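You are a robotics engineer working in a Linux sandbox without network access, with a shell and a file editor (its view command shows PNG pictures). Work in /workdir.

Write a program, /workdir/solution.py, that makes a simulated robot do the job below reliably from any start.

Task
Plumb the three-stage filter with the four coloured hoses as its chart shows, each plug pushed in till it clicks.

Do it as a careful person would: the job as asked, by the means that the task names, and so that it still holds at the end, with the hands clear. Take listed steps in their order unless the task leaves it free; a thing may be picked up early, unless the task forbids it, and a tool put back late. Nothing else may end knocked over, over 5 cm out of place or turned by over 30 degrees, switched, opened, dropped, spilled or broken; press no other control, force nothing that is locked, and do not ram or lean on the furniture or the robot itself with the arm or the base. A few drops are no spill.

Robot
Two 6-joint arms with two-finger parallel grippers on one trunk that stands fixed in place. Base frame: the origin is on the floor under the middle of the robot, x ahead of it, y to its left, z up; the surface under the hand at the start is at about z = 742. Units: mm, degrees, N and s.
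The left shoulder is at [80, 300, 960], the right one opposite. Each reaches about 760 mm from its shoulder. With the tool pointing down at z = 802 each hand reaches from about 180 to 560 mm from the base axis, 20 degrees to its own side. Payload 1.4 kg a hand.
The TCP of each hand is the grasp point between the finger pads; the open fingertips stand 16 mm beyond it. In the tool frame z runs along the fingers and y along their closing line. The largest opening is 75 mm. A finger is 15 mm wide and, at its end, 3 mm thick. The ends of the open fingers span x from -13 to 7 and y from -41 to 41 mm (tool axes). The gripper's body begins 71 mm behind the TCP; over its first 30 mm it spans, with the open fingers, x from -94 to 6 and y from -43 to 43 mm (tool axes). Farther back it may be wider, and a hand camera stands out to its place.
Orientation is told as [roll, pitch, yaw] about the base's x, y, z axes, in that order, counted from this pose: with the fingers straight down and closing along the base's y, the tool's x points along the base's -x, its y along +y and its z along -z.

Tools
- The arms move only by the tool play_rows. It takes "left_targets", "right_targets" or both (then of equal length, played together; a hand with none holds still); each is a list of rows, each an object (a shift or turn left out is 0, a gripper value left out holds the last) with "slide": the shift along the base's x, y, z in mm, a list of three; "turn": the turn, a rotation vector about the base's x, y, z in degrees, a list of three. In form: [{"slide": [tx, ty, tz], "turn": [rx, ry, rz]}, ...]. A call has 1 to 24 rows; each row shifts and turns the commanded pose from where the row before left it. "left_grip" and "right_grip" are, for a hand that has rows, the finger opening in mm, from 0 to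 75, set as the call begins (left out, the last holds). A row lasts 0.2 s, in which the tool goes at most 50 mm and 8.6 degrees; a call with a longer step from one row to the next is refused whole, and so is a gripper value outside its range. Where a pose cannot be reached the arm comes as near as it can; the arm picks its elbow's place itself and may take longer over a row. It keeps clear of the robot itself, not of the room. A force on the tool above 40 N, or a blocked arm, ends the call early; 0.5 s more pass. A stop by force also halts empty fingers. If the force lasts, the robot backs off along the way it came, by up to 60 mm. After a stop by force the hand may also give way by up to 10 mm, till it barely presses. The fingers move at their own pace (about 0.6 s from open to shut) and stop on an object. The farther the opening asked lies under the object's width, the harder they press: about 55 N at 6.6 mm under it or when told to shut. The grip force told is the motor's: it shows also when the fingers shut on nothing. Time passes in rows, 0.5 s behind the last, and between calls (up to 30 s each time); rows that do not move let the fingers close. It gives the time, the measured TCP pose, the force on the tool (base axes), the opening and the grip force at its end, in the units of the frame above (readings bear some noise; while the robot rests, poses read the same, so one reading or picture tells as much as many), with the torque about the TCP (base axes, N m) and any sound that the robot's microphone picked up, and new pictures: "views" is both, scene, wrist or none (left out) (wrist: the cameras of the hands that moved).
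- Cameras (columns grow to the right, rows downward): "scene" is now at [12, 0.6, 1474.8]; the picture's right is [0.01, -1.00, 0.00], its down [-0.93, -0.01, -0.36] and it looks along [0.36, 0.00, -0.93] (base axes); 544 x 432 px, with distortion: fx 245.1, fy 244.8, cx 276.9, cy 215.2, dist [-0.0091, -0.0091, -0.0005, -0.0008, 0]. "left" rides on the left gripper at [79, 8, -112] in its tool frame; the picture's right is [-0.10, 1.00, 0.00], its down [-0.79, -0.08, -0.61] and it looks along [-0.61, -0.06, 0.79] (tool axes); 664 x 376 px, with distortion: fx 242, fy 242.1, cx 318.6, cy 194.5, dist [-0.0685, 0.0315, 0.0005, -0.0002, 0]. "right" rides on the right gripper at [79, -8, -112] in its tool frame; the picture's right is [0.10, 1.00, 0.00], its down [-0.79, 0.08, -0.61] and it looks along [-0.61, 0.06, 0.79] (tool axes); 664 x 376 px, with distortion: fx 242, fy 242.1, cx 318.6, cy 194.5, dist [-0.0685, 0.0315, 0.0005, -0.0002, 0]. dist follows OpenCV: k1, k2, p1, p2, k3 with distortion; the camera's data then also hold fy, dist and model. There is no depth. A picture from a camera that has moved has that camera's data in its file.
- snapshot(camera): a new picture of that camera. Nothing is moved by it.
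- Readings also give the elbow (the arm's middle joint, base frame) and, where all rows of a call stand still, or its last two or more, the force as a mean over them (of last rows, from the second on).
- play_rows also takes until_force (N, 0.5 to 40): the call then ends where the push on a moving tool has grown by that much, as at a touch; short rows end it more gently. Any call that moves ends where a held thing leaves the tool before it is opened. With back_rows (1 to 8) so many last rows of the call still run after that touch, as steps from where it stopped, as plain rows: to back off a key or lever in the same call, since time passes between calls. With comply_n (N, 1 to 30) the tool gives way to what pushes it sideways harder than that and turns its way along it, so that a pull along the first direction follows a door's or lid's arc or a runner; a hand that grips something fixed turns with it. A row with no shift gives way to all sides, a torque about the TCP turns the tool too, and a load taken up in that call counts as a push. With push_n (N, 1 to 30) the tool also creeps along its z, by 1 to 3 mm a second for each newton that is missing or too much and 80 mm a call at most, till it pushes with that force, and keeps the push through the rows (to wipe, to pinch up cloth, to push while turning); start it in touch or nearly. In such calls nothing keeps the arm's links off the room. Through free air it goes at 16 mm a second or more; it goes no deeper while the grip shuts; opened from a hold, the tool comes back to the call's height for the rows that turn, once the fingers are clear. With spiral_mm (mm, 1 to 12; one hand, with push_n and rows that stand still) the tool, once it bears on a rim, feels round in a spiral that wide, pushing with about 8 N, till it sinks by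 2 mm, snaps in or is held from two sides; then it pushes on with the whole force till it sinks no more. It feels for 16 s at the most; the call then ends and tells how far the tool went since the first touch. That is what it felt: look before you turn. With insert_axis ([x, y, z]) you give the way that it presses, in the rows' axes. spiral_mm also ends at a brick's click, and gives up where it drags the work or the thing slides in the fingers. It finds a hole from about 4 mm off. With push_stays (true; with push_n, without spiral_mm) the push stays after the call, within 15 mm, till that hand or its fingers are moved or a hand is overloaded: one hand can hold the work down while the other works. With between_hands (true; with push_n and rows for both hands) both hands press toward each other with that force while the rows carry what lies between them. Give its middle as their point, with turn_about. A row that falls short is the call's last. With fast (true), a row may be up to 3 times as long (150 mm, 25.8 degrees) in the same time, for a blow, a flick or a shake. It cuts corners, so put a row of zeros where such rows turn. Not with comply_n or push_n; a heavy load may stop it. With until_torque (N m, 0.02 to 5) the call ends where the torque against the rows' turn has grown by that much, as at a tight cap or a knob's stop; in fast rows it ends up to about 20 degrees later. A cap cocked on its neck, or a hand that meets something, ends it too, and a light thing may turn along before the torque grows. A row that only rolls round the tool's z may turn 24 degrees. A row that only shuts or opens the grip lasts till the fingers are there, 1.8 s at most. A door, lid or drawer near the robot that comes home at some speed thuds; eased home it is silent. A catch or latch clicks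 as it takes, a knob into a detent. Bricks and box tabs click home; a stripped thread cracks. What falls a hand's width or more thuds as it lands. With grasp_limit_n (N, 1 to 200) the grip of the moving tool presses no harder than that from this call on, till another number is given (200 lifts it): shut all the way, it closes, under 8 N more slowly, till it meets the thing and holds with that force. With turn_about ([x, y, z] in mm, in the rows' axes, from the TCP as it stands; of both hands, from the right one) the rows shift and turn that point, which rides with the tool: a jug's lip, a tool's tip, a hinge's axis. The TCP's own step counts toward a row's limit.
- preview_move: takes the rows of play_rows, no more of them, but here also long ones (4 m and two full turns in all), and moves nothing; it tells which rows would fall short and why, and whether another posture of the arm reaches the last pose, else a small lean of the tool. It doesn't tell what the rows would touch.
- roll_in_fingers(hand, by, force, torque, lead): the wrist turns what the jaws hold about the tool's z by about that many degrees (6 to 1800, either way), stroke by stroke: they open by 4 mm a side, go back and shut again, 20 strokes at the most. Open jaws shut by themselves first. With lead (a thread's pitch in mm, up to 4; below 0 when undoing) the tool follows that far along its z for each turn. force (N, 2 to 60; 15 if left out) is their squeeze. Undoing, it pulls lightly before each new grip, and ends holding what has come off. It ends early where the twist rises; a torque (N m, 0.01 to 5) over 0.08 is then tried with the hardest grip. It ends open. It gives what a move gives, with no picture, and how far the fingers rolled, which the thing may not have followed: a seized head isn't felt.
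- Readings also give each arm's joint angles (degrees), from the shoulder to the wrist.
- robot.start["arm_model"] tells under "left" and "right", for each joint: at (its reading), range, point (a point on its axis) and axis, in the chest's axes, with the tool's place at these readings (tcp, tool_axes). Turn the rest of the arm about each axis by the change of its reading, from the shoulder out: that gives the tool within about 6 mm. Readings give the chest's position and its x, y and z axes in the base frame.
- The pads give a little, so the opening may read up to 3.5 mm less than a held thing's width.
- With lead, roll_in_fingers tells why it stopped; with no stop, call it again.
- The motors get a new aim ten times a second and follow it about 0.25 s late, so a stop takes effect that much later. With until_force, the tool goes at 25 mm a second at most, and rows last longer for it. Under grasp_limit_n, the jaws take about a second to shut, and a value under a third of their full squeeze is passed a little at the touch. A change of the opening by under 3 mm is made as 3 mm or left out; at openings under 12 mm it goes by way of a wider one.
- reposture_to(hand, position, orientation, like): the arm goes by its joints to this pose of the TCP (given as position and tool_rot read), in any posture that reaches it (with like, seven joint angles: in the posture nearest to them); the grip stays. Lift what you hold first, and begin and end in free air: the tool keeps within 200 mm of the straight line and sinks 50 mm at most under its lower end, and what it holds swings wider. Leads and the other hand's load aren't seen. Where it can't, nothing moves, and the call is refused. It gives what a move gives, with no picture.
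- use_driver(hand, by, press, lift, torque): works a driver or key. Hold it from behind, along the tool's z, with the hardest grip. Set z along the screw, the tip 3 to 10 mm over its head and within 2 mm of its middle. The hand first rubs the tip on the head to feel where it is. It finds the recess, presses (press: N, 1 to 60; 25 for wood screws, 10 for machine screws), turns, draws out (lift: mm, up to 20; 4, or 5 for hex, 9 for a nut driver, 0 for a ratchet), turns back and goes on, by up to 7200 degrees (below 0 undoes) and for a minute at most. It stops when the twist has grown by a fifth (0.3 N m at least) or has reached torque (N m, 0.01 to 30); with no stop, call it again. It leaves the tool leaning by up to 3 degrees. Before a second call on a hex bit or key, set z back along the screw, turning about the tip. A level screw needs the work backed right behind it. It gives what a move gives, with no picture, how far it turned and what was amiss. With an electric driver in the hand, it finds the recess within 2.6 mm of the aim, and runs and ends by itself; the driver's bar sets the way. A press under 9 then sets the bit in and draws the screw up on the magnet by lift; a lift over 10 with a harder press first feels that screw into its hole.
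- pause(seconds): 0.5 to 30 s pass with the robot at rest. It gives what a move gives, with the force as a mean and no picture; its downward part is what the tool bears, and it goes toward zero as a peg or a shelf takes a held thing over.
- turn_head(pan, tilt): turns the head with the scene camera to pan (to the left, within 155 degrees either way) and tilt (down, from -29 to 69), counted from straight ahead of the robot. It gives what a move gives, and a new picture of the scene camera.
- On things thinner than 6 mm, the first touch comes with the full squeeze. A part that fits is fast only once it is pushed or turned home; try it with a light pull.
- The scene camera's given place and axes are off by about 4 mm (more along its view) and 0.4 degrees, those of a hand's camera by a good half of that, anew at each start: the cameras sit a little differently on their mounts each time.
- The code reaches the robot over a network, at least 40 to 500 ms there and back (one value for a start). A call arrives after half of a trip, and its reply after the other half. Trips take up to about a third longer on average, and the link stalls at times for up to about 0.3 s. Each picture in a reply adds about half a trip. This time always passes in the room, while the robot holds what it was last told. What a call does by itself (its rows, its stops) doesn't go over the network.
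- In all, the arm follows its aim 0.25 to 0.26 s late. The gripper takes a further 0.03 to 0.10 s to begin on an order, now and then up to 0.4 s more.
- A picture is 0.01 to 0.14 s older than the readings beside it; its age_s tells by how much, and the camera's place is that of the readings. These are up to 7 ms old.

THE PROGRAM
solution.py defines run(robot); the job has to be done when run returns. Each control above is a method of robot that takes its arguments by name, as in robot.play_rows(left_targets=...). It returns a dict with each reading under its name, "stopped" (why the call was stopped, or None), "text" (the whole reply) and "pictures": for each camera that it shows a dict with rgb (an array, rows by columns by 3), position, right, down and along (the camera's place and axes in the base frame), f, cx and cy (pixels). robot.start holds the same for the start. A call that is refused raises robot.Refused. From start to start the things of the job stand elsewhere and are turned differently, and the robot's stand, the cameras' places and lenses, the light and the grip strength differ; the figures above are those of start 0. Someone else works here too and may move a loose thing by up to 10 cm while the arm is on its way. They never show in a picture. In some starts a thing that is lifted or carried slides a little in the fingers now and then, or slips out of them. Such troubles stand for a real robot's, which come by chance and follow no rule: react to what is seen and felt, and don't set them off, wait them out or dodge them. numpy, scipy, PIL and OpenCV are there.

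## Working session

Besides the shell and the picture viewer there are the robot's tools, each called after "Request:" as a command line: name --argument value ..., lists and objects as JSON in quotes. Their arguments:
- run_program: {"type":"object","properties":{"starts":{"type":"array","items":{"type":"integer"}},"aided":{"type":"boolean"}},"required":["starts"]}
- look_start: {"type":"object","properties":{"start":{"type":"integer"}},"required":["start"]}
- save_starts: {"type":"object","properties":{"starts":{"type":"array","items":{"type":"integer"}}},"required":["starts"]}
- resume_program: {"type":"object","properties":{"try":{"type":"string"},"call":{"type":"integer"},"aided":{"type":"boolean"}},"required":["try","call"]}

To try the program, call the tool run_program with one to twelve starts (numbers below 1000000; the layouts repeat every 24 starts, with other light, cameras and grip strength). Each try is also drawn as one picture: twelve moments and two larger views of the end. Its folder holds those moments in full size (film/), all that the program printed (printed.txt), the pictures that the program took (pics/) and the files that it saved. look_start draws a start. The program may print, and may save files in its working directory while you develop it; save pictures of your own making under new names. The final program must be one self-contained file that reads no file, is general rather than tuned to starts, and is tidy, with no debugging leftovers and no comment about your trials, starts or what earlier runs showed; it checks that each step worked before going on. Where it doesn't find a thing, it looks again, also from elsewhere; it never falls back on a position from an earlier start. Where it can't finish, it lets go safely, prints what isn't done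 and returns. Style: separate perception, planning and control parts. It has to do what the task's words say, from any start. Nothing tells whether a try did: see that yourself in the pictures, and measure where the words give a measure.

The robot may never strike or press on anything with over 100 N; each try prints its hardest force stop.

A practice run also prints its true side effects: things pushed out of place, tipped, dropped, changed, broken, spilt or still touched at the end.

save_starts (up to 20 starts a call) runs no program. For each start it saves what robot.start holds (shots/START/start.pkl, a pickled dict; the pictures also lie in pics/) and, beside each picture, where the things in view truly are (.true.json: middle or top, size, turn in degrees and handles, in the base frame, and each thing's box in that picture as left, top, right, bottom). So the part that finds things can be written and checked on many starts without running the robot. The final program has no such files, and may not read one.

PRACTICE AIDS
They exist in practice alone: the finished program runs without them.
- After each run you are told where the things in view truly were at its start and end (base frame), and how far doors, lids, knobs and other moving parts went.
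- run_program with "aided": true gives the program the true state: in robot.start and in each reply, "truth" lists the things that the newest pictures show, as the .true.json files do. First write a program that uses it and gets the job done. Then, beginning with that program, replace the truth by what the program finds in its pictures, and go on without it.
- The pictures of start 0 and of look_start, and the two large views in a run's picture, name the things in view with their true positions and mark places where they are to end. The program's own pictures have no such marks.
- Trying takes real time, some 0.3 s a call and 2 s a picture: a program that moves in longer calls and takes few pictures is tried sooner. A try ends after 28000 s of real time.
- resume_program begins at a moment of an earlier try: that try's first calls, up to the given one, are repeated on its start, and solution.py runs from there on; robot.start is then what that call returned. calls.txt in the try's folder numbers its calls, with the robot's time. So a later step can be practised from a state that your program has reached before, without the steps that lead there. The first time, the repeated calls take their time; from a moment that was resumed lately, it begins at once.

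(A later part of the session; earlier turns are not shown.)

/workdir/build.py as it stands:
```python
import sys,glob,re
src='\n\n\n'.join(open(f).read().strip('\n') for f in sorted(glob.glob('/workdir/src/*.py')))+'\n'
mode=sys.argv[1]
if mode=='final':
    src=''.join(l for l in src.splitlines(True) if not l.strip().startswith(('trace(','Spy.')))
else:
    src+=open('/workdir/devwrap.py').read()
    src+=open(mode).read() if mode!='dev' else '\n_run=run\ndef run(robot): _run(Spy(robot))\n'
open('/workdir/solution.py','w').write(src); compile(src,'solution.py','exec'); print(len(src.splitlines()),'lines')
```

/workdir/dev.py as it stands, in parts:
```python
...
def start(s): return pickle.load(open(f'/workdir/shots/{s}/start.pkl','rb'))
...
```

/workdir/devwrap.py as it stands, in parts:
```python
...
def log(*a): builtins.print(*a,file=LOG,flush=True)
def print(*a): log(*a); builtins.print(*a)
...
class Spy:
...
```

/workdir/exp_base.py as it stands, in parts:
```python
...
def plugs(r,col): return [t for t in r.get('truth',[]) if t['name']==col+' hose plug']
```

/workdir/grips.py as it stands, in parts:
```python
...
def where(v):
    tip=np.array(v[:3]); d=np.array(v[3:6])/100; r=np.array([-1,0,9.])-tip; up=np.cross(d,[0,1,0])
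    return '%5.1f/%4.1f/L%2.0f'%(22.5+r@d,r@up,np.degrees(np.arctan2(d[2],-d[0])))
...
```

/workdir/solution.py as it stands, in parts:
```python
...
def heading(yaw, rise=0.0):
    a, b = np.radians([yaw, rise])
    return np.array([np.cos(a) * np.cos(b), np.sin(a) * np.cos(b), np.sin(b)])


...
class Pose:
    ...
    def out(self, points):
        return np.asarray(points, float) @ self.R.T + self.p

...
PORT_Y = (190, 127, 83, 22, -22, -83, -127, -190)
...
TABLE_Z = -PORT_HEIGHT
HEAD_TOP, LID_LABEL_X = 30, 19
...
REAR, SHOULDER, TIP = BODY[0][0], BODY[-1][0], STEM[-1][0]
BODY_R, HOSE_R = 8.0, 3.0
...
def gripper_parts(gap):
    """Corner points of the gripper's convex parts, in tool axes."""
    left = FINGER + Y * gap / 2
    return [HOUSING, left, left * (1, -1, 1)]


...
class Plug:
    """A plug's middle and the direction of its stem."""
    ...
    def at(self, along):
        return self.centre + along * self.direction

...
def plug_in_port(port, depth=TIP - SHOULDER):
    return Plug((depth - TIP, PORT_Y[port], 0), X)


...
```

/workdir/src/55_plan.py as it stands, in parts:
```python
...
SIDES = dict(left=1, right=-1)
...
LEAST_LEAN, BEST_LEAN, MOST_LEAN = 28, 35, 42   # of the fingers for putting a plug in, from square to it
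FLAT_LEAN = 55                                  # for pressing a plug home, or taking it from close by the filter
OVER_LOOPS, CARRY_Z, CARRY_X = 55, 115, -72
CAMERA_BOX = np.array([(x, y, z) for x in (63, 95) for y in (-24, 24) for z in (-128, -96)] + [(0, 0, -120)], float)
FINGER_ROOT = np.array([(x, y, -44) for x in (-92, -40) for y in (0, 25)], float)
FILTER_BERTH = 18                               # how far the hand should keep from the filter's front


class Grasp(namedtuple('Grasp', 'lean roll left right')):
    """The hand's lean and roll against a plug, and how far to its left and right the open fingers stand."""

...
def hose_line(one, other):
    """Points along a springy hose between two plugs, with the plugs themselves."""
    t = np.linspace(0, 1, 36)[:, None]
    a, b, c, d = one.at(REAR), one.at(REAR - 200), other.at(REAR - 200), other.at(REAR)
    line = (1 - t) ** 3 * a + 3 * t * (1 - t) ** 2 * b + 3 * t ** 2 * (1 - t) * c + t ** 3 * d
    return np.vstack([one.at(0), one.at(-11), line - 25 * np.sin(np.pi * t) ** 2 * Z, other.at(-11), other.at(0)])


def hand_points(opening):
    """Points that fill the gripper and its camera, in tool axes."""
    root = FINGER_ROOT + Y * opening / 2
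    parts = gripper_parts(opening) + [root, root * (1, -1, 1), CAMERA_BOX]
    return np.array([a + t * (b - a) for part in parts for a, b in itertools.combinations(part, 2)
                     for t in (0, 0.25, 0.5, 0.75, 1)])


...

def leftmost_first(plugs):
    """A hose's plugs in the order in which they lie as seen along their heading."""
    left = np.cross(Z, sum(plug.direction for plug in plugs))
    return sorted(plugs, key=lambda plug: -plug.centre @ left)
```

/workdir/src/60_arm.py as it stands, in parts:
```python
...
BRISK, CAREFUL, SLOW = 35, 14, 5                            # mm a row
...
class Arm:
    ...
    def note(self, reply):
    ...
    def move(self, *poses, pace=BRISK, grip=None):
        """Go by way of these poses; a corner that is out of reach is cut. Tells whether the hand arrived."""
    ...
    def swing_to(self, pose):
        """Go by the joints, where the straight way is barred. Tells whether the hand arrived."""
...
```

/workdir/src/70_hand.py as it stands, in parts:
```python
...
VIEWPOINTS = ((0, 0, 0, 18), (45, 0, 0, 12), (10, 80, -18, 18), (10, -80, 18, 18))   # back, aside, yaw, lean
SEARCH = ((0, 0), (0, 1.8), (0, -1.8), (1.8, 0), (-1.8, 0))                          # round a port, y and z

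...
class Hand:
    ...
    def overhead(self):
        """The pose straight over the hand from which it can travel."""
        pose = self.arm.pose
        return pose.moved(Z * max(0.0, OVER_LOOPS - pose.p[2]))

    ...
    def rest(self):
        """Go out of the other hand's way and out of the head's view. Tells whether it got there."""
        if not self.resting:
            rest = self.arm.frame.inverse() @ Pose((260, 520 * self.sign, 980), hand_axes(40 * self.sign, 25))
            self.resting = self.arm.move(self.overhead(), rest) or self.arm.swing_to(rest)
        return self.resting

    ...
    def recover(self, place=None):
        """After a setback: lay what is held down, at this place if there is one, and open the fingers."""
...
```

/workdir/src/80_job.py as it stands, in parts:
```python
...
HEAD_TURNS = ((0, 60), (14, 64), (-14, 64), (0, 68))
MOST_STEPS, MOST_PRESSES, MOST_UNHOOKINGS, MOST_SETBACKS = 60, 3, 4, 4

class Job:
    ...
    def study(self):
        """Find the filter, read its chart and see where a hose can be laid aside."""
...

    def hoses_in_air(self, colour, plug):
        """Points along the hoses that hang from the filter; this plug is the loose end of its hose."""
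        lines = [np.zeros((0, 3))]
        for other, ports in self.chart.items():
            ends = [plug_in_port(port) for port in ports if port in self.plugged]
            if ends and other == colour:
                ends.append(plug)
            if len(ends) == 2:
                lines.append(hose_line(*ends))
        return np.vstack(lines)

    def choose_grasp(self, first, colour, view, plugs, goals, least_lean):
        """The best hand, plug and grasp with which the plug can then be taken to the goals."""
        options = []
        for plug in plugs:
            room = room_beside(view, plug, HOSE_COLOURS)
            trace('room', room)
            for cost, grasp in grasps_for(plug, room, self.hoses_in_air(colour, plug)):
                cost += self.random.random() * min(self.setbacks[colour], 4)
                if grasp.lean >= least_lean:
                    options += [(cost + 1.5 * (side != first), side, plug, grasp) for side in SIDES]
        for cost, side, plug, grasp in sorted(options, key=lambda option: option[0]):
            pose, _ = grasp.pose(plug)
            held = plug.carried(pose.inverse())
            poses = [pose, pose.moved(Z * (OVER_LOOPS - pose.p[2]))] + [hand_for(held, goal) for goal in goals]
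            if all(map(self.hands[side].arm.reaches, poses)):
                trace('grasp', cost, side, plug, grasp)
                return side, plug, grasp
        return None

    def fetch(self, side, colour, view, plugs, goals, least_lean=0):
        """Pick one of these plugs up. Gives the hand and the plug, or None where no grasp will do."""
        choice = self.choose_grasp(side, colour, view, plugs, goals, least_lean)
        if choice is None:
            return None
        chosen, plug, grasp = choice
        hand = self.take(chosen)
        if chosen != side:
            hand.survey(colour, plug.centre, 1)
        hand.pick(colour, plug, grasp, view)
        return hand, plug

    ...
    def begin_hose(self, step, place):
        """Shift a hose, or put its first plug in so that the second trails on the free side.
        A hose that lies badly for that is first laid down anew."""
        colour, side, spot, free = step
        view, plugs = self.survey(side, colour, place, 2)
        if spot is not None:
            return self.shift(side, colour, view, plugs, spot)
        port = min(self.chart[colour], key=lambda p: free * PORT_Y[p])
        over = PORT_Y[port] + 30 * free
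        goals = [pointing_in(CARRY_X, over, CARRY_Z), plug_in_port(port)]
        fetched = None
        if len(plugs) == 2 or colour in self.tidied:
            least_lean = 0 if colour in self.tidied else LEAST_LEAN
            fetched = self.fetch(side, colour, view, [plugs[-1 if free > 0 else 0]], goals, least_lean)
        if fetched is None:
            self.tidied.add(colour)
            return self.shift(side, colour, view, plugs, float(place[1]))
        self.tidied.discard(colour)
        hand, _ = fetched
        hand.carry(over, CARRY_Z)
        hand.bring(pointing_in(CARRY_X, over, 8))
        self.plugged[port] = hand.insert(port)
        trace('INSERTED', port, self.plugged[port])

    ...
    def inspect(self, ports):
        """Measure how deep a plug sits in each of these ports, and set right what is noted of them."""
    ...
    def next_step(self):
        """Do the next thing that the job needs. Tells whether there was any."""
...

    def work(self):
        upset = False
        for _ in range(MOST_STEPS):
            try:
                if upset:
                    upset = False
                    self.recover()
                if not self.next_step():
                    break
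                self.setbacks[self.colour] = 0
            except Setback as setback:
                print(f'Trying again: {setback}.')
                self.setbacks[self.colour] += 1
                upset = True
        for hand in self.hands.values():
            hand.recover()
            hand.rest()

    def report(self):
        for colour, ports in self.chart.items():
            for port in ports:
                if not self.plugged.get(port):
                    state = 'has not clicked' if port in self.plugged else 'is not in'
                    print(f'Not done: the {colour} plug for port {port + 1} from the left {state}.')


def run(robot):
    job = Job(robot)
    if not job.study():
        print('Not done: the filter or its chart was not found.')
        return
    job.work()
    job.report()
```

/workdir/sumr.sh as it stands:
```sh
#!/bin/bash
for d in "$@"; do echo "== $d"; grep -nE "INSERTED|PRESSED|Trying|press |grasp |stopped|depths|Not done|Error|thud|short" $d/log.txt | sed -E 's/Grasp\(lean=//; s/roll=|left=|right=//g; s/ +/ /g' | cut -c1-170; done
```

```bash
cd /workdir && python - <<'E'
def sub(f,a,b):
    s=open(f).read(); assert s.count(a)==1,(f,a,s.count(a)); open(f,'w').write(s.replace(a,b))
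P='src/55_plan.py'
sub(P,'''CAMERA_BOX = np.array([(x, y, z) for x in (63, 95) for y in (-24, 24) for z in (-128, -96)] + [(0, 0, -120)], float)
''','''CAMERA_BOX = np.array([(x, y, z) for x in (63, 95) for y in (-24, 24) for z in (-128, -96)], float)
CAMERA_ROOT = (0, 0, -120)
''')
sub(P,'''FILTER_BERTH = 18                               # how far the hand should keep from the filter's front
''','''FILTER_BERTH = 18                               # how far the hand should keep from the filter's front
AWKWARD, HOOKED = 12, 40                        # costs: of a grasp that is too awkward, and of a hose over the camera

Obstacles = namedtuple('Obstacles', 'hoses plugs')      # points along the hanging hoses, and the y of the seated plugs
''')
s=open(P).read(); a=s.index('def hand_points(opening):'); b=s.index('def leftmost_first(')
s=s[:a]+'''def filling(corners):
    return np.array([a + t * (b - a) for a, b in itertools.combinations(corners, 2) for t in (0, 0.25, 0.5, 0.75, 1)])


def hand_points(opening):
    """Points that fill the gripper and its camera, in tool axes."""
    root = FINGER_ROOT + Y * opening / 2
    parts = gripper_parts(opening) + [root, root * (1, -1, 1), np.vstack([CAMERA_BOX, CAMERA_ROOT])]
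    return np.vstack([filling(part) for part in parts])


def filter_berth(hand, plugs):
    """How far these points of a hand that comes down from above keep from the filter and the plugs in it."""
    facing = hand[(np.abs(hand[:, 1]) < 240) & (hand[:, 2] < HEAD_TOP + 10)]
    under_plug = (np.abs(facing[:, 1:2] - plugs) < BODY_R + 2).any(axis=1) & (facing[:, 2] < BODY_R)
    return (np.where(under_plug, REAR - SHOULDER, 0) - facing[:, 0]).min(initial=FILTER_BERTH)


def hooks_under(camera, hoses):
    """Whether a hose hangs over these points of the camera, which would catch it on the way up."""
    over = hoses[hoses[:, 2] > camera[:, 2].max() - 5]
    return len(over) > 0 and cKDTree(camera[:, :2]).query(over[:, :2])[0].min() < 12


def grasp_cost(plug, grasp, points, obstacles):
    """How awkward a grasp is; infinite where the hand would meet the filter or the table."""
    pose, raised = grasp.pose(plug)
    hand, camera = pose.out(points), pose.out(filling(CAMERA_BOX))
    berth = filter_berth(hand, obstacles.plugs)
    if berth < 0 or raised > 7.5 or camera[:, 2].min() < TABLE_Z + 3:
        return np.inf
    cost = ((grasp.lean - BEST_LEAN) / 9) ** 2 + (grasp.roll / 16) ** 2 + max(0.0, raised - 4.5) ** 2 / 4
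    cost += ((FILTER_BERTH - berth) / 7) ** 2 + 6 * (grasp.lean > MOST_LEAN)
    cost += sum(max(0.0, 14 - width) for width in (grasp.left, grasp.right)) / 3
    hoses = obstacles.hoses[np.linalg.norm(obstacles.hoses - plug.at(REAR - 10), axis=1) > 45]
    if len(hoses):
        tree = cKDTree(hand)
        nearest = min(tree.query(hoses - Z * lift)[0].min() for lift in (0, 30, 60, 90))
        cost += (max(0.0, 20 - nearest) / 8) ** 2 + HOOKED * hooks_under(camera, hoses)
    return cost


def grasps_for(plug, room, obstacles, easy):
    """The ways to take a plug, with their costs. room is the free distance on its left and right.
    An easy grasp is one with which the plug can be put in at once."""
    left, right = (float(np.clip((BODY_R + free - 5) / 2, 10, 19)) for free in room)
    points = hand_points(left + right)
    leans = (LEAST_LEAN, BEST_LEAN, MOST_LEAN) + (() if easy else (10, 20, 50, FLAT_LEAN))
    found = []
    for lean, roll in itertools.product(leans, (0, 10, -10, 20, -20, 30, -30)):
        grasp = Grasp(lean, roll, min(left, 19 - 0.3 * roll), min(right, 19 + 0.3 * roll))
        found.append((grasp_cost(plug, grasp, points, obstacles), grasp))
    return sorted(way for way in found if way[0] < (AWKWARD if easy else np.inf))


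'''+s[b:]
open(P,'w').write(s)

J='src/80_job.py'
sub(J,'''    def hoses_in_air(self, colour, plug):
        """Points along the hoses that hang from the filter; this plug is the loose end of its hose."""
''','''    def obstacles(self, colour, plug):
        """What hangs from the filter; this plug is the loose end of its hose."""
''')
sub(J,"        return np.vstack(lines)\n","        return Obstacles(np.vstack(lines), np.array([PORT_Y[port] for port in self.plugged], float))\n")
sub(J,"def choose_grasp(self, first, colour, view, plugs, goals, least_lean):","def choose_grasp(self, first, colour, view, plugs, goals, easy):")
sub(J,'''grasps_for(plug, room, self.hoses_in_air(colour, plug)):
                cost += self.random.random() * min(self.setbacks[colour], 4)
                if grasp.lean >= least_lean:
                    options += [(cost + 1.5 * (side != first), side, plug, grasp) for side in SIDES]
''','''grasps_for(plug, room, self.obstacles(colour, plug), easy):
                cost += self.random.random() * min(self.setbacks[colour], 4)
                options += [(cost + 1.5 * (side != first), side, plug, grasp) for side in SIDES]
''')
sub(J,"def fetch(self, side, colour, view, plugs, goals, least_lean=0):","def fetch(self, side, colour, view, plugs, goals, easy=False):")
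sub(J,"self.choose_grasp(side, colour, view, plugs, goals, least_lean)","self.choose_grasp(side, colour, view, plugs, goals, easy)")
sub(J,'''            least_lean = 0 if colour in self.tidied else LEAST_LEAN
            fetched = self.fetch(side, colour, view, [plugs[-1 if free > 0 else 0]], goals, least_lean)
''','''            fetched = self.fetch(side, colour, view, [plugs[-1 if free > 0 else 0]], goals, colour not in self.tidied)
''')
E
python build.py final >/dev/null; cp solution.py /tmp/new.py; cp keep/final_03.py solution.py
cat > t49.py <<'E'
import re,glob,numpy as np,importlib.util,pickle
def load(p):
    spec=importlib.util.spec_from_file_location('S',p); S=importlib.util.module_from_spec(spec); spec.loader.exec_module(S); return S
O,N=load('/workdir/keep/final_03.py'),load('/tmp/new.py')
num=lambda s:np.array([float(x) for x in s.split()])
n=0
for f in sorted(glob.glob('runs/0[23]*/log.txt')):
    plugged=[]; L=open(f).read().split('\n'); room=(35,35)
    for i,l in enumerate(L):
        m=re.search(r'INSERTED (\d)',l)
        if m and int(m[1]) not in plugged: plugged.append(int(m[1]))
        m=re.match(r'\s+room \(np.float64\((.*?)\), np.float64\((.*?)\)',l)
        if m: room=(float(m[1]),float(m[2]))
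        m=re.match(r'\s+grasp (\S+) (\w+) \[(.*?)\] yaw (\S+) rise (\S+) sc (\S+) Grasp\(lean=(\S+), roll=(\S+), left=(\S+), right=(\S+)\)',l)
        if not m: continue
        if '033_start4800' in f and i>660: continue
        g=N.Grasp(*[float(x) for x in m.groups()[6:]]); plug=N.Plug(num(m[3]),N.heading(float(m[4]),float(m[5])))
        lines=[np.zeros((0,3))]
        for a in (0,2,4,6):
            ends=[N.plug_in_port(p) for p in (a,a+1) if p in plugged]
            if len(ends)==1: ends.append(plug)
            if ends: lines.append(N.hose_line(*ends))
        ob=N.Obstacles(np.vstack(lines),np.array([N.PORT_Y[p] for p in plugged],float))
        old=O.grasp_cost(plug,g,O.hand_points(g.opening),ob.hoses); new=N.grasp_cost(plug,g,N.hand_points(g.opening),ob); n+=1
        if not abs(new-old)<1 and np.isfinite(old):
            nxt=next((x.strip() for x in L[i+1:] if re.search('INSERTED|Trying|plan |grasp ',x)),'')
            alt=N.grasps_for(plug,room,ob,False)[:2]
            print(f.split('/')[1],'2nd' if len(plugged)%2 else '1st',plug.centre.round(),m[4],m[5],'lean',g.lean,g.roll,'old %.1f new %.1f'%(old,new),'| alt',[(round(c,1),a.lean,a.roll) for c,a in alt],'|',nxt[:45])
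print(n,'grasps')
ob=N.Obstacles(np.vstack([N.hose_line(N.plug_in_port(a),N.plug_in_port(a+1)) for a in (4,6)]),np.array(N.PORT_Y[4:],float))
for p in (N.Plug((-113.9,120.9,-115.9),N.heading(84.6,8.5)),N.Plug((-162,132,-116),N.heading(76.6,5.4))):
    print([(round(c,1),a.lean,a.roll) for c,a in N.grasps_for(p,(35,35),ob,False)[:12]])
E
python t49.py | sed 's/np.float64//g'
```

```text
021_start48 2nd [ -61. -128. -118.] -4.7 2.0 lean 35.0 -10.0 old 5.0 new 11.6 | alt [((46.6), 42, 0), ((47.6), 42, -10)] | INSERTED 6 True
022_start85 2nd [ -87.  258. -116.] 75.1 10.1 lean 35.0 0.0 old 4.5 new 44.5 | alt [((12.0), 10, 10), ((13.6), 10, 20)] | Trying again: the plug is no longer where it 
027_start2404 2nd [ -67. -231. -115.] -38.1 -26.0 lean 55.0 -10.0 old 16.7 new 56.7 | alt [((1.5), 28, -10), ((1.9), 35, -20)] | INSERTED 7 True
027_start2404 2nd [ -77.   39. -116.] 45.2 -24.5 lean 55.0 0.0 old 15.7 new 55.7 | alt [((1.9), 35, 20), ((2.3), 42, 10)] | INSERTED 4 True
027_start2404 2nd [ -73.  129. -115.] 42.7 -23.7 lean 55.0 0.0 old 15.7 new 55.7 | alt [((2.7), 35, 20), ((4.8), 35, 30)] | INSERTED 2 True
027_start2404 2nd [ -78.  240. -115.] 44.8 -26.4 lean 55.0 10.0 old 16.3 new 56.3 | alt [((0.5), 35, 10), ((0.6), 28, 0)] | INSERTED 0 False
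027_start2410 2nd [ -72.   29. -116.] 41.7 -24.9 lean 55.0 10.0 old 16.4 new 56.4 | alt [((3.5), 35, 20), ((3.6), 42, 20)] | INSERTED 4 False
027_start2410 2nd [ -78.  134. -114.] 43.9 -25.8 lean 55.0 0.0 old 16.3 new 56.3 | alt [((2.0), 35, 20), ((3.7), 35, 10)] | INSERTED 2 False
027_start2410 2nd [ -68.  236. -116.] 39.5 -25.0 lean 55.0 10.0 old 16.6 new 56.6 | alt [((0.5), 35, 10), ((1.1), 28, 10)] | INSERTED 0 True
027_start2410 2nd [ -74. -238. -114.] -42.5 -27.9 lean 55.0 -10.0 old 16.6 new 56.6 | alt [((0.4), 35, -10), ((0.9), 28, 0)] | INSERTED 7 True
027_start2417 2nd [ -70. -236. -115.] -40.3 -26.4 lean 55.0 -10.0 old 16.7 new 56.7 | alt [((0.5), 35, -10), ((1.1), 28, -10)] | INSERTED 7 True
027_start2417 2nd [ -77.   31. -115.] 43.0 -27.0 lean 55.0 0.0 old 16.1 new 56.1 | alt [((2.5), 35, 20), ((3.0), 42, 20)] | INSERTED 4 True
027_start2417 2nd [ -81.  137. -115.] 47.9 -23.7 lean 55.0 0.0 old 15.7 new 55.7 | alt [((1.4), 35, 10), ((1.9), 35, 20)] | INSERTED 2 False
027_start2417 2nd [ -80.  240. -116.] 46.1 -25.5 lean 55.0 0.0 old 15.7 new 55.7 | alt [((0.6), 28, 0), ((0.7), 35, 10)] | INSERTED 0 True
028_start2406 2nd [ -66.  123. -115.] 39.1 -25.0 lean 55.0 10.0 old 16.4 new 56.4 | alt [((5.5), 35, 30), ((6.7), 42, 20)] | Trying again: the plug is held too flat to be
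028_start2406 2nd [ -27.  103. -116.] 17.7 -17.0 lean 55.0 30.0 old 25.7 new 65.7 | alt [((67.0), 55, 30)] | Trying again: the plug is held too flat to be
028_start2406 2nd [ -74.  234. -115.] 41.9 -27.3 lean 55.0 10.0 old 16.7 new 56.7 | alt [((0.6), 35, 10), ((1.0), 28, 10)] | Trying again: the plug is held too flat to be
028_start2410 2nd [ -67. -232. -115.] -40.3 -24.5 lean 55.0 -20.0 old 16.7 new 56.7 | alt [((1.1), 28, -10), ((1.8), 35, -10)] | Trying again: the plug is held too flat to be
028_start2410 2nd [ -71.  132. -115.] 41.8 -23.4 lean 55.0 0.0 old 16.0 new 56.0 | alt [((3.3), 35, 20), ((4.5), 42, 20)] | Trying again: the plug is held too flat to be
028_start2410 2nd [ -70.  237. -116.] 41.1 -24.7 lean 55.0 10.0 old 16.2 new 56.2 | alt [((0.5), 35, 10), ((1.0), 28, 10)] | Trying again: the plug is held too flat to be
028_start2417 2nd [ -68. -236. -116.] -41.5 -23.0 lean 55.0 -10.0 old 16.5 new 56.5 | alt [((1.0), 35, -10), ((1.0), 28, -10)] | Trying again: the plug is held too flat to be
028_start2417 2nd [ -79.  137. -115.] 46.6 -23.5 lean 55.0 0.0 old 15.4 new 55.4 | alt [((1.9), 35, 10), ((1.9), 35, 20)] | Trying again: the plug is no longer where it 
028_start2417 2nd [ -77.  238. -115.] 43.8 -26.4 lean 55.0 10.0 old 16.3 new 56.3 | alt [((0.5), 35, 10), ((0.6), 28, 0)] | Trying again: the plug is no longer where it 
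029_start2406 2nd [ -68.  123. -114.] 38.2 -26.3 lean 55.0 10.0 old 16.7 new 56.7 | alt [((5.7), 35, 30), ((6.0), 42, 20)] | Trying again: the plug is held too flat to be
029_start2406 2nd [ -71.  238. -115.] 40.7 -27.1 lean 55.0 10.0 old 16.6 new 56.6 | alt [((0.4), 35, 10), ((1.0), 28, 10)] | Trying again: the plug is held too flat to be
029_start2410 2nd [ -76. -236. -114.] -43.1 -27.1 lean 55.0 -10.0 old 16.4 new 56.4 | alt [((0.6), 35, -10), ((1.0), 28, -10)] | Trying again: the plug is held too flat to be
029_start2410 2nd [ -85.   34. -115.] 46.7 -28.6 lean 55.0 0.0 old 15.6 new 55.6 | alt [((1.2), 35, 10), ((1.9), 35, 20)] | Trying again: the plug is held too flat to be
029_start2410 2nd [ -75.  133. -114.] 42.3 -26.1 lean 55.0 0.0 old 16.8 new 56.8 | alt [((2.8), 35, 20), ((3.4), 42, 20)] | Trying again: the plug is held too flat to be
029_start2410 2nd [ -74.  236. -115.] 40.2 -28.4 lean 55.0 10.0 old 16.5 new 56.5 | alt [((0.4), 35, 10), ((1.0), 28, 10)] | Trying again: the plug is held too flat to be
029_start2414 2nd [ -59. -231. -116.] -36.6 -23.2 lean 55.0 -10.0 old 17.5 new 57.5 | alt [((1.9), 35, -20), ((2.8), 28, -20)] | Trying again: the plug is held too flat to be
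029_start2414 2nd [ -85.   34. -115.] 46.9 -28.4 lean 55.0 0.0 old 15.9 new 55.9 | alt [((1.2), 35, 10), ((1.9), 35, 20)] | Trying again: the plug is held too flat to be
029_start2414 2nd [ -79.  131. -114.] 44.2 -25.4 lean 55.0 0.0 old 15.9 new 55.9 | alt [((1.9), 35, 20), ((3.5), 35, 10)] | Trying again: the plug is held too flat to be
029_start2414 2nd [ -84.  244. -115.] 48.7 -25.3 lean 55.0 0.0 old 15.6 new 55.6 | alt [((0.6), 28, 0), ((0.6), 35, 10)] | Trying again: the plug is held too flat to be
033_start4800 2nd [ -40. -209. -116.] -23.8 -20.2 lean 55.0 -30.0 old 21.3 new 61.3 | alt [((61.8), 55, -30), ((62.4), 55, -20)] | Trying again: the plug is held too flat to be
033_start4800 1st [ -59.  -86. -119.] 9.4 1.9 lean 35.0 0.0 old 4.6 new inf | alt [((4.8), 28, 10), ((5.0), 35, 10)] | Trying again: a finger came down on something
033_start4800 1st [ -58.  -86. -120.] 8.6 -0.2 lean 35.0 0.0 old 5.1 new inf | alt [((4.7), 35, 10), ((5.0), 42, 10)] | INSERTED 5 True
033_start4800 1st [-114.  121. -116.] 84.6 8.5 lean 50.0 -10.0 old 12.6 new inf | alt [((12.2), 10, 20), ((14.3), 10, 30)] | Trying again: the hand met something.
033_start4800 1st [ -23.  -26. -116.] -30.2 13.0 lean 42.0 -10.0 old 9.0 new inf | alt [] | Trying again: the hand met something.
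033_start4800 1st [ -10.  -32. -119.] -27.9 -0.8 lean 55.0 -10.0 old 22.0 new inf | alt [] | Trying again: the hand met something.
387 grasps
[((12.2), 10, 20), ((14.3), 10, 30), ((44.8), 35, -10), ((45.0), 42, 0), ((45.0), 35, 10), ((45.3), 42, 10), ((45.3), 28, 0), ((45.4), 35, 0), ((45.6), 42, -10), ((46.1), 28, -10), ((46.5), 28, 10), ((46.8), 35, -20)]
[((1.1), 28, 10), ((2.7), 35, 20), ((2.8), 20, 0), ((3.1), 28, 20), ((3.2), 20, 10), ((4.0), 42, 20), ((5.1), 20, 20), ((6.6), 35, 30), ((7.0), 28, 30), ((7.2), 42, 30), ((7.7), 10, 0), ((8.1), 10, 10)]
```

```bash
cd /workdir && python - <<'E'
def sub(f,a,b):
    s=open(f).read(); assert s.count(a)==1,(f,a,s.count(a)); open(f,'w').write(s.replace(a,b))
H='src/70_hand.py'; J='src/80_job.py'
sub(H,"SEARCH = ((0, 0), (0, 1.8), (0, -1.8), (1.8, 0), (-1.8, 0))                          # round a port, y and z",
      "SEARCH = ((0, 1), (0, 2.8), (0, -0.8), (1.8, 1), (-1.8, 1))                          # round a port, y and z")
sub(H,'''            self.resting = self.arm.move(self.overhead(), rest) or self.arm.swing_to(rest)
''','''            self.resting = self.arm.move(self.overhead(), rest, pace=CAREFUL if self.arm.stopped else BRISK)
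            if not self.resting and not self.arm.stopped:
                self.resting = self.arm.swing_to(rest)
''')
sub(J,"MOST_STEPS, MOST_PRESSES, MOST_UNHOOKINGS, MOST_SETBACKS = 60, 3, 4, 4","MOST_STEPS, MOST_PRESSES, MOST_UNHOOKINGS, MOST_SETBACKS, MOST_KNOCKS = 60, 3, 4, 4, 5")
s=open(J).read(); a=s.index('    def work(self):'); b=s.index('    def report(self):')
s=s[:a]+'''    def work(self):
        """Go on till nothing is left to do or more tries would do harm. Tells whether it came to its end."""
        upset, knocks = False, 0
        for _ in range(MOST_STEPS):
            try:
                if upset:
                    upset = False
                    self.recover()
                if not self.next_step():
                    return True
                self.setbacks[self.colour] = 0
            except Setback as setback:
                print(f'Setback: {setback}.')
                self.setbacks[self.colour] += 1
                upset = True
                knocks += any(hand.arm.stopped for hand in self.hands.values())
                if knocks == MOST_KNOCKS:
                    break
        return False

    def give_up(self):
        """Empty the hands, and see how all the ports now stand."""
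        for hand in self.hands.values():
            hand.recover()
        try:
            self.inspect(range(len(PORT_Y)))
        except Setback as setback:
            print(f'The ports could not be checked: {setback}.')

'''+s[b:]
open(J,'w').write(s)
sub(J,'''    job.work()
''','''    if not job.work():
        job.give_up()
    for hand in job.hands.values():
        hand.rest()
''')
E
grep -n "BRISK\b.*=" src/60_arm.py | head -2; python build.py final && python lint.py; ls shots | tr '\n' ' '; cat e9.py | head -30; sed -n '268,276p' runs/033_start4800/calls.txt; grep -n "study" runs/033_start4800/log.txt; cp keep/final_03.py solution.py
```

```text
5:BRISK, CAREFUL, SLOW = 35, 14, 5                            # mm a row
126:    def move(self, *poses, pace=BRISK, grip=None):
1920 lines
attributes never read set()
undefined set()
long [] triple blank 0 []
0 1 10 11 12 13 14 15 16 17 18 19 2 3 4 5 6 7 8 9 
_fetch=Job.fetch
def fetch(self,side,colour,view,plugs,goals,least_lean=0):
    if self.filled(colour)==1 and not self.setbacks[colour]: least_lean=55
    return _fetch(self,side,colour,view,plugs,goals,least_lean)
Job.fetch=fetch
_run=run
def run(robot): _run(Spy(robot))
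268 452.1 s play_rows
269 453.6 s play_rows
270 454.7 s play_rows
271 456.0 s play_rows
272 459.5 s play_rows
273 459.7 s snapshot
274 462.4 s play_rows
275 462.6 s snapshot
276 464.6 s play_rows
4:    study [431.5 116.1 869.5] {'red': (0, 1), 'yellow': (2, 3), 'green': (4, 5), 'blue': (6, 7)} [365, -245]
```

Request:
save_starts --starts '[4800]'

```text
shots/4800: start.pkl, pics/000_scene.true.json, pics/000_right.true.json, pics/000_left.true.json
```

```bash
cd /workdir && cat > e10.py <<'E'

def run(robot):
    import pickle
    st=pickle.load(open('/workdir/shots/4800/start.pkl','rb')); now=robot.start
    robot=Spy(robot); robot.start=st
    job=Job(robot)
    for h in job.hands.values(): h.arm.note(now)
    job.plugged.update({p:True for p in (4,5,6,7)})
    job.study(); job.parking=[365,-245]
    if not job.work(): job.give_up()
    for hand in job.hands.values(): hand.rest()
    job.report()
E
python build.py e10.py
```

```text
1987 lines
```

Request:
resume_program --try "033_start4800" --call 272

```text
start 4800: the program ran to its end; ended at 758 s after 176 calls; force stops 0; side effects: none; picture: runs/035_start4800/film.png
truly, at the start (base frame, mm): red hose middle [234.0, 62.0, 746.0]; red hose plug middle [328.0, 98.0, 749.0], turned 94.0 degrees; red hose plug middle [332.0, 38.0, 749.0], turned 94.0 degrees; yellow hose middle [274.0, 296.0, 748.0]; yellow hose plug middle [365.0, 332.0, 749.0], turned 95.0 degrees; yellow hose plug middle [370.0, 301.0, 750.0], turned 110.0 degrees; green hose middle [276.0, -59.0, 746.0]; green hose plug middle [372.0, -89.0, 749.0], turned 55.0 degrees; green hose plug middle [338.0, -138.0, 749.0], turned 55.0 degrees; blue hose middle [253.0, 236.0, 748.0]; blue hose plug middle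 [351.0, 223.0, 750.0], turned 65.0 degrees; blue hose plug middle [334.0, 176.0, 749.0], turned 70.0 degrees; knurled nut middle [375.0, -405.0, 890.0], turned -90.0 degrees; spray guard middle [375.0, -405.0, 872.0], turned -90.0 degrees; black disc middle [375.0, -405.0, 868.0], turned -90.0 degrees; scaled disc middle [315.0, -275.0, 750.0], turned -90.0 degrees
truly, at the end (base frame, mm): red hose middle [321.0, 268.0, 859.0]; red hose plug middle [416.0, 300.0, 870.0], turned 90.0 degrees; red hose plug middle [416.0, 237.0, 869.0], turned 90.0 degrees; yellow hose middle [320.0, 162.0, 867.0]; yellow hose plug middle [416.0, 132.0, 870.0], turned -90.0 degrees; yellow hose plug middle [416.0, 193.0, 870.0], turned -89.0 degrees; green hose middle [320.0, 57.0, 859.0]; green hose plug middle [416.0, 88.0, 870.0], turned 90.0 degrees; green hose plug middle [416.0, 27.0, 869.0], turned 90.0 degrees; blue hose middle [321.0, -49.0, 856.0]; blue hose plug middle [416.0, -17.0, 869.0], turned 91.0 degrees; blue hose plug middle [416.0, -80.0, 869.0], turned 90.0 degrees; knurled nut middle [375.0, -405.0, 890.0], turned -90.0 degrees; spray guard middle [375.0, -405.0, 872.0], turned -90.0 degrees; black disc middle [375.0, -405.0, 868.0], turned -90.0 degrees; scrap tray middle [285.0, -550.0, 756.0], turned -90.0 degrees
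```

```bash
cd /workdir && grep -nE "INSERTED|PRESSED|Setback|Letting|grasp |plan |depth|Not done|thud|stopped" runs/035_start4800/log.txt | sed -E 's/\(the readings.*//; s/Grasp\(lean=//; s/roll=|left=|right=//g; s/ +/ /g' | cut -c1-170; python build.py final && python lint.py && cp solution.py keep/final_04.py && rm -rf keep/src_09 && cp -r src keep/src_09 && md5sum solution.py
```

```text
12: plan 0.01 [('yellow', 'left', None, 1), ('red', 'left', None, 1)]
20: grasp 8.11 left [-163. 131.7 -114.5] yaw 80.8 rise 14.7 sc 1.10 10, 10, 16.0, 19.0)
52: plan 0.41 [('yellow', 'left', None, 1), ('red', 'left', None, 1)]
58: grasp 1.0 left [ -81.9 81.8 -115.8] yaw -15.1 rise 7.5 sc 1.10 28, 10, 16.0, 19.0)
105: depth [ 8.1 -0.2 2.1]
113: INSERTED 3 True
119: grasp 1.29 left [ -86.2 131.1 -113.1] yaw 46.3 rise -29.8 sc 1.10 35, 10, 16.0, 19.0)
165: depth [8.1 0.1 1.9]
173: INSERTED 2 True
177: plan 0.0 [('red', 'left', None, 1)]
183: grasp 0.0 left [ -84.2 294. -119.4] yaw -19.7 rise -1.1 sc 1.01 35, 0, 19.0, 19.0)
242: depth [ 7.9 -0.6 0.6]
250: INSERTED 1 True
256: grasp 0.58 left [ -85.6 245.1 -115. ] yaw 49.4 rise -24.8 sc 1.10 35, 10, 16.0, 19.0)
297: depth [8. 0.2 1.8]
305: INSERTED 0 True
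312: depths {0: [14.1], 1: [12.8], 2: [13.3, 13.4], 3: [13.7], 4: [14.4, 14.0], 5: [13.0, 13.2], 6: [13.0], 7: [14.1]}
1920 lines
attributes never read set()
undefined set()
long [] triple blank 0 []
428f5084a5ca29f87a717dc7b9b8d317  solution.py
```

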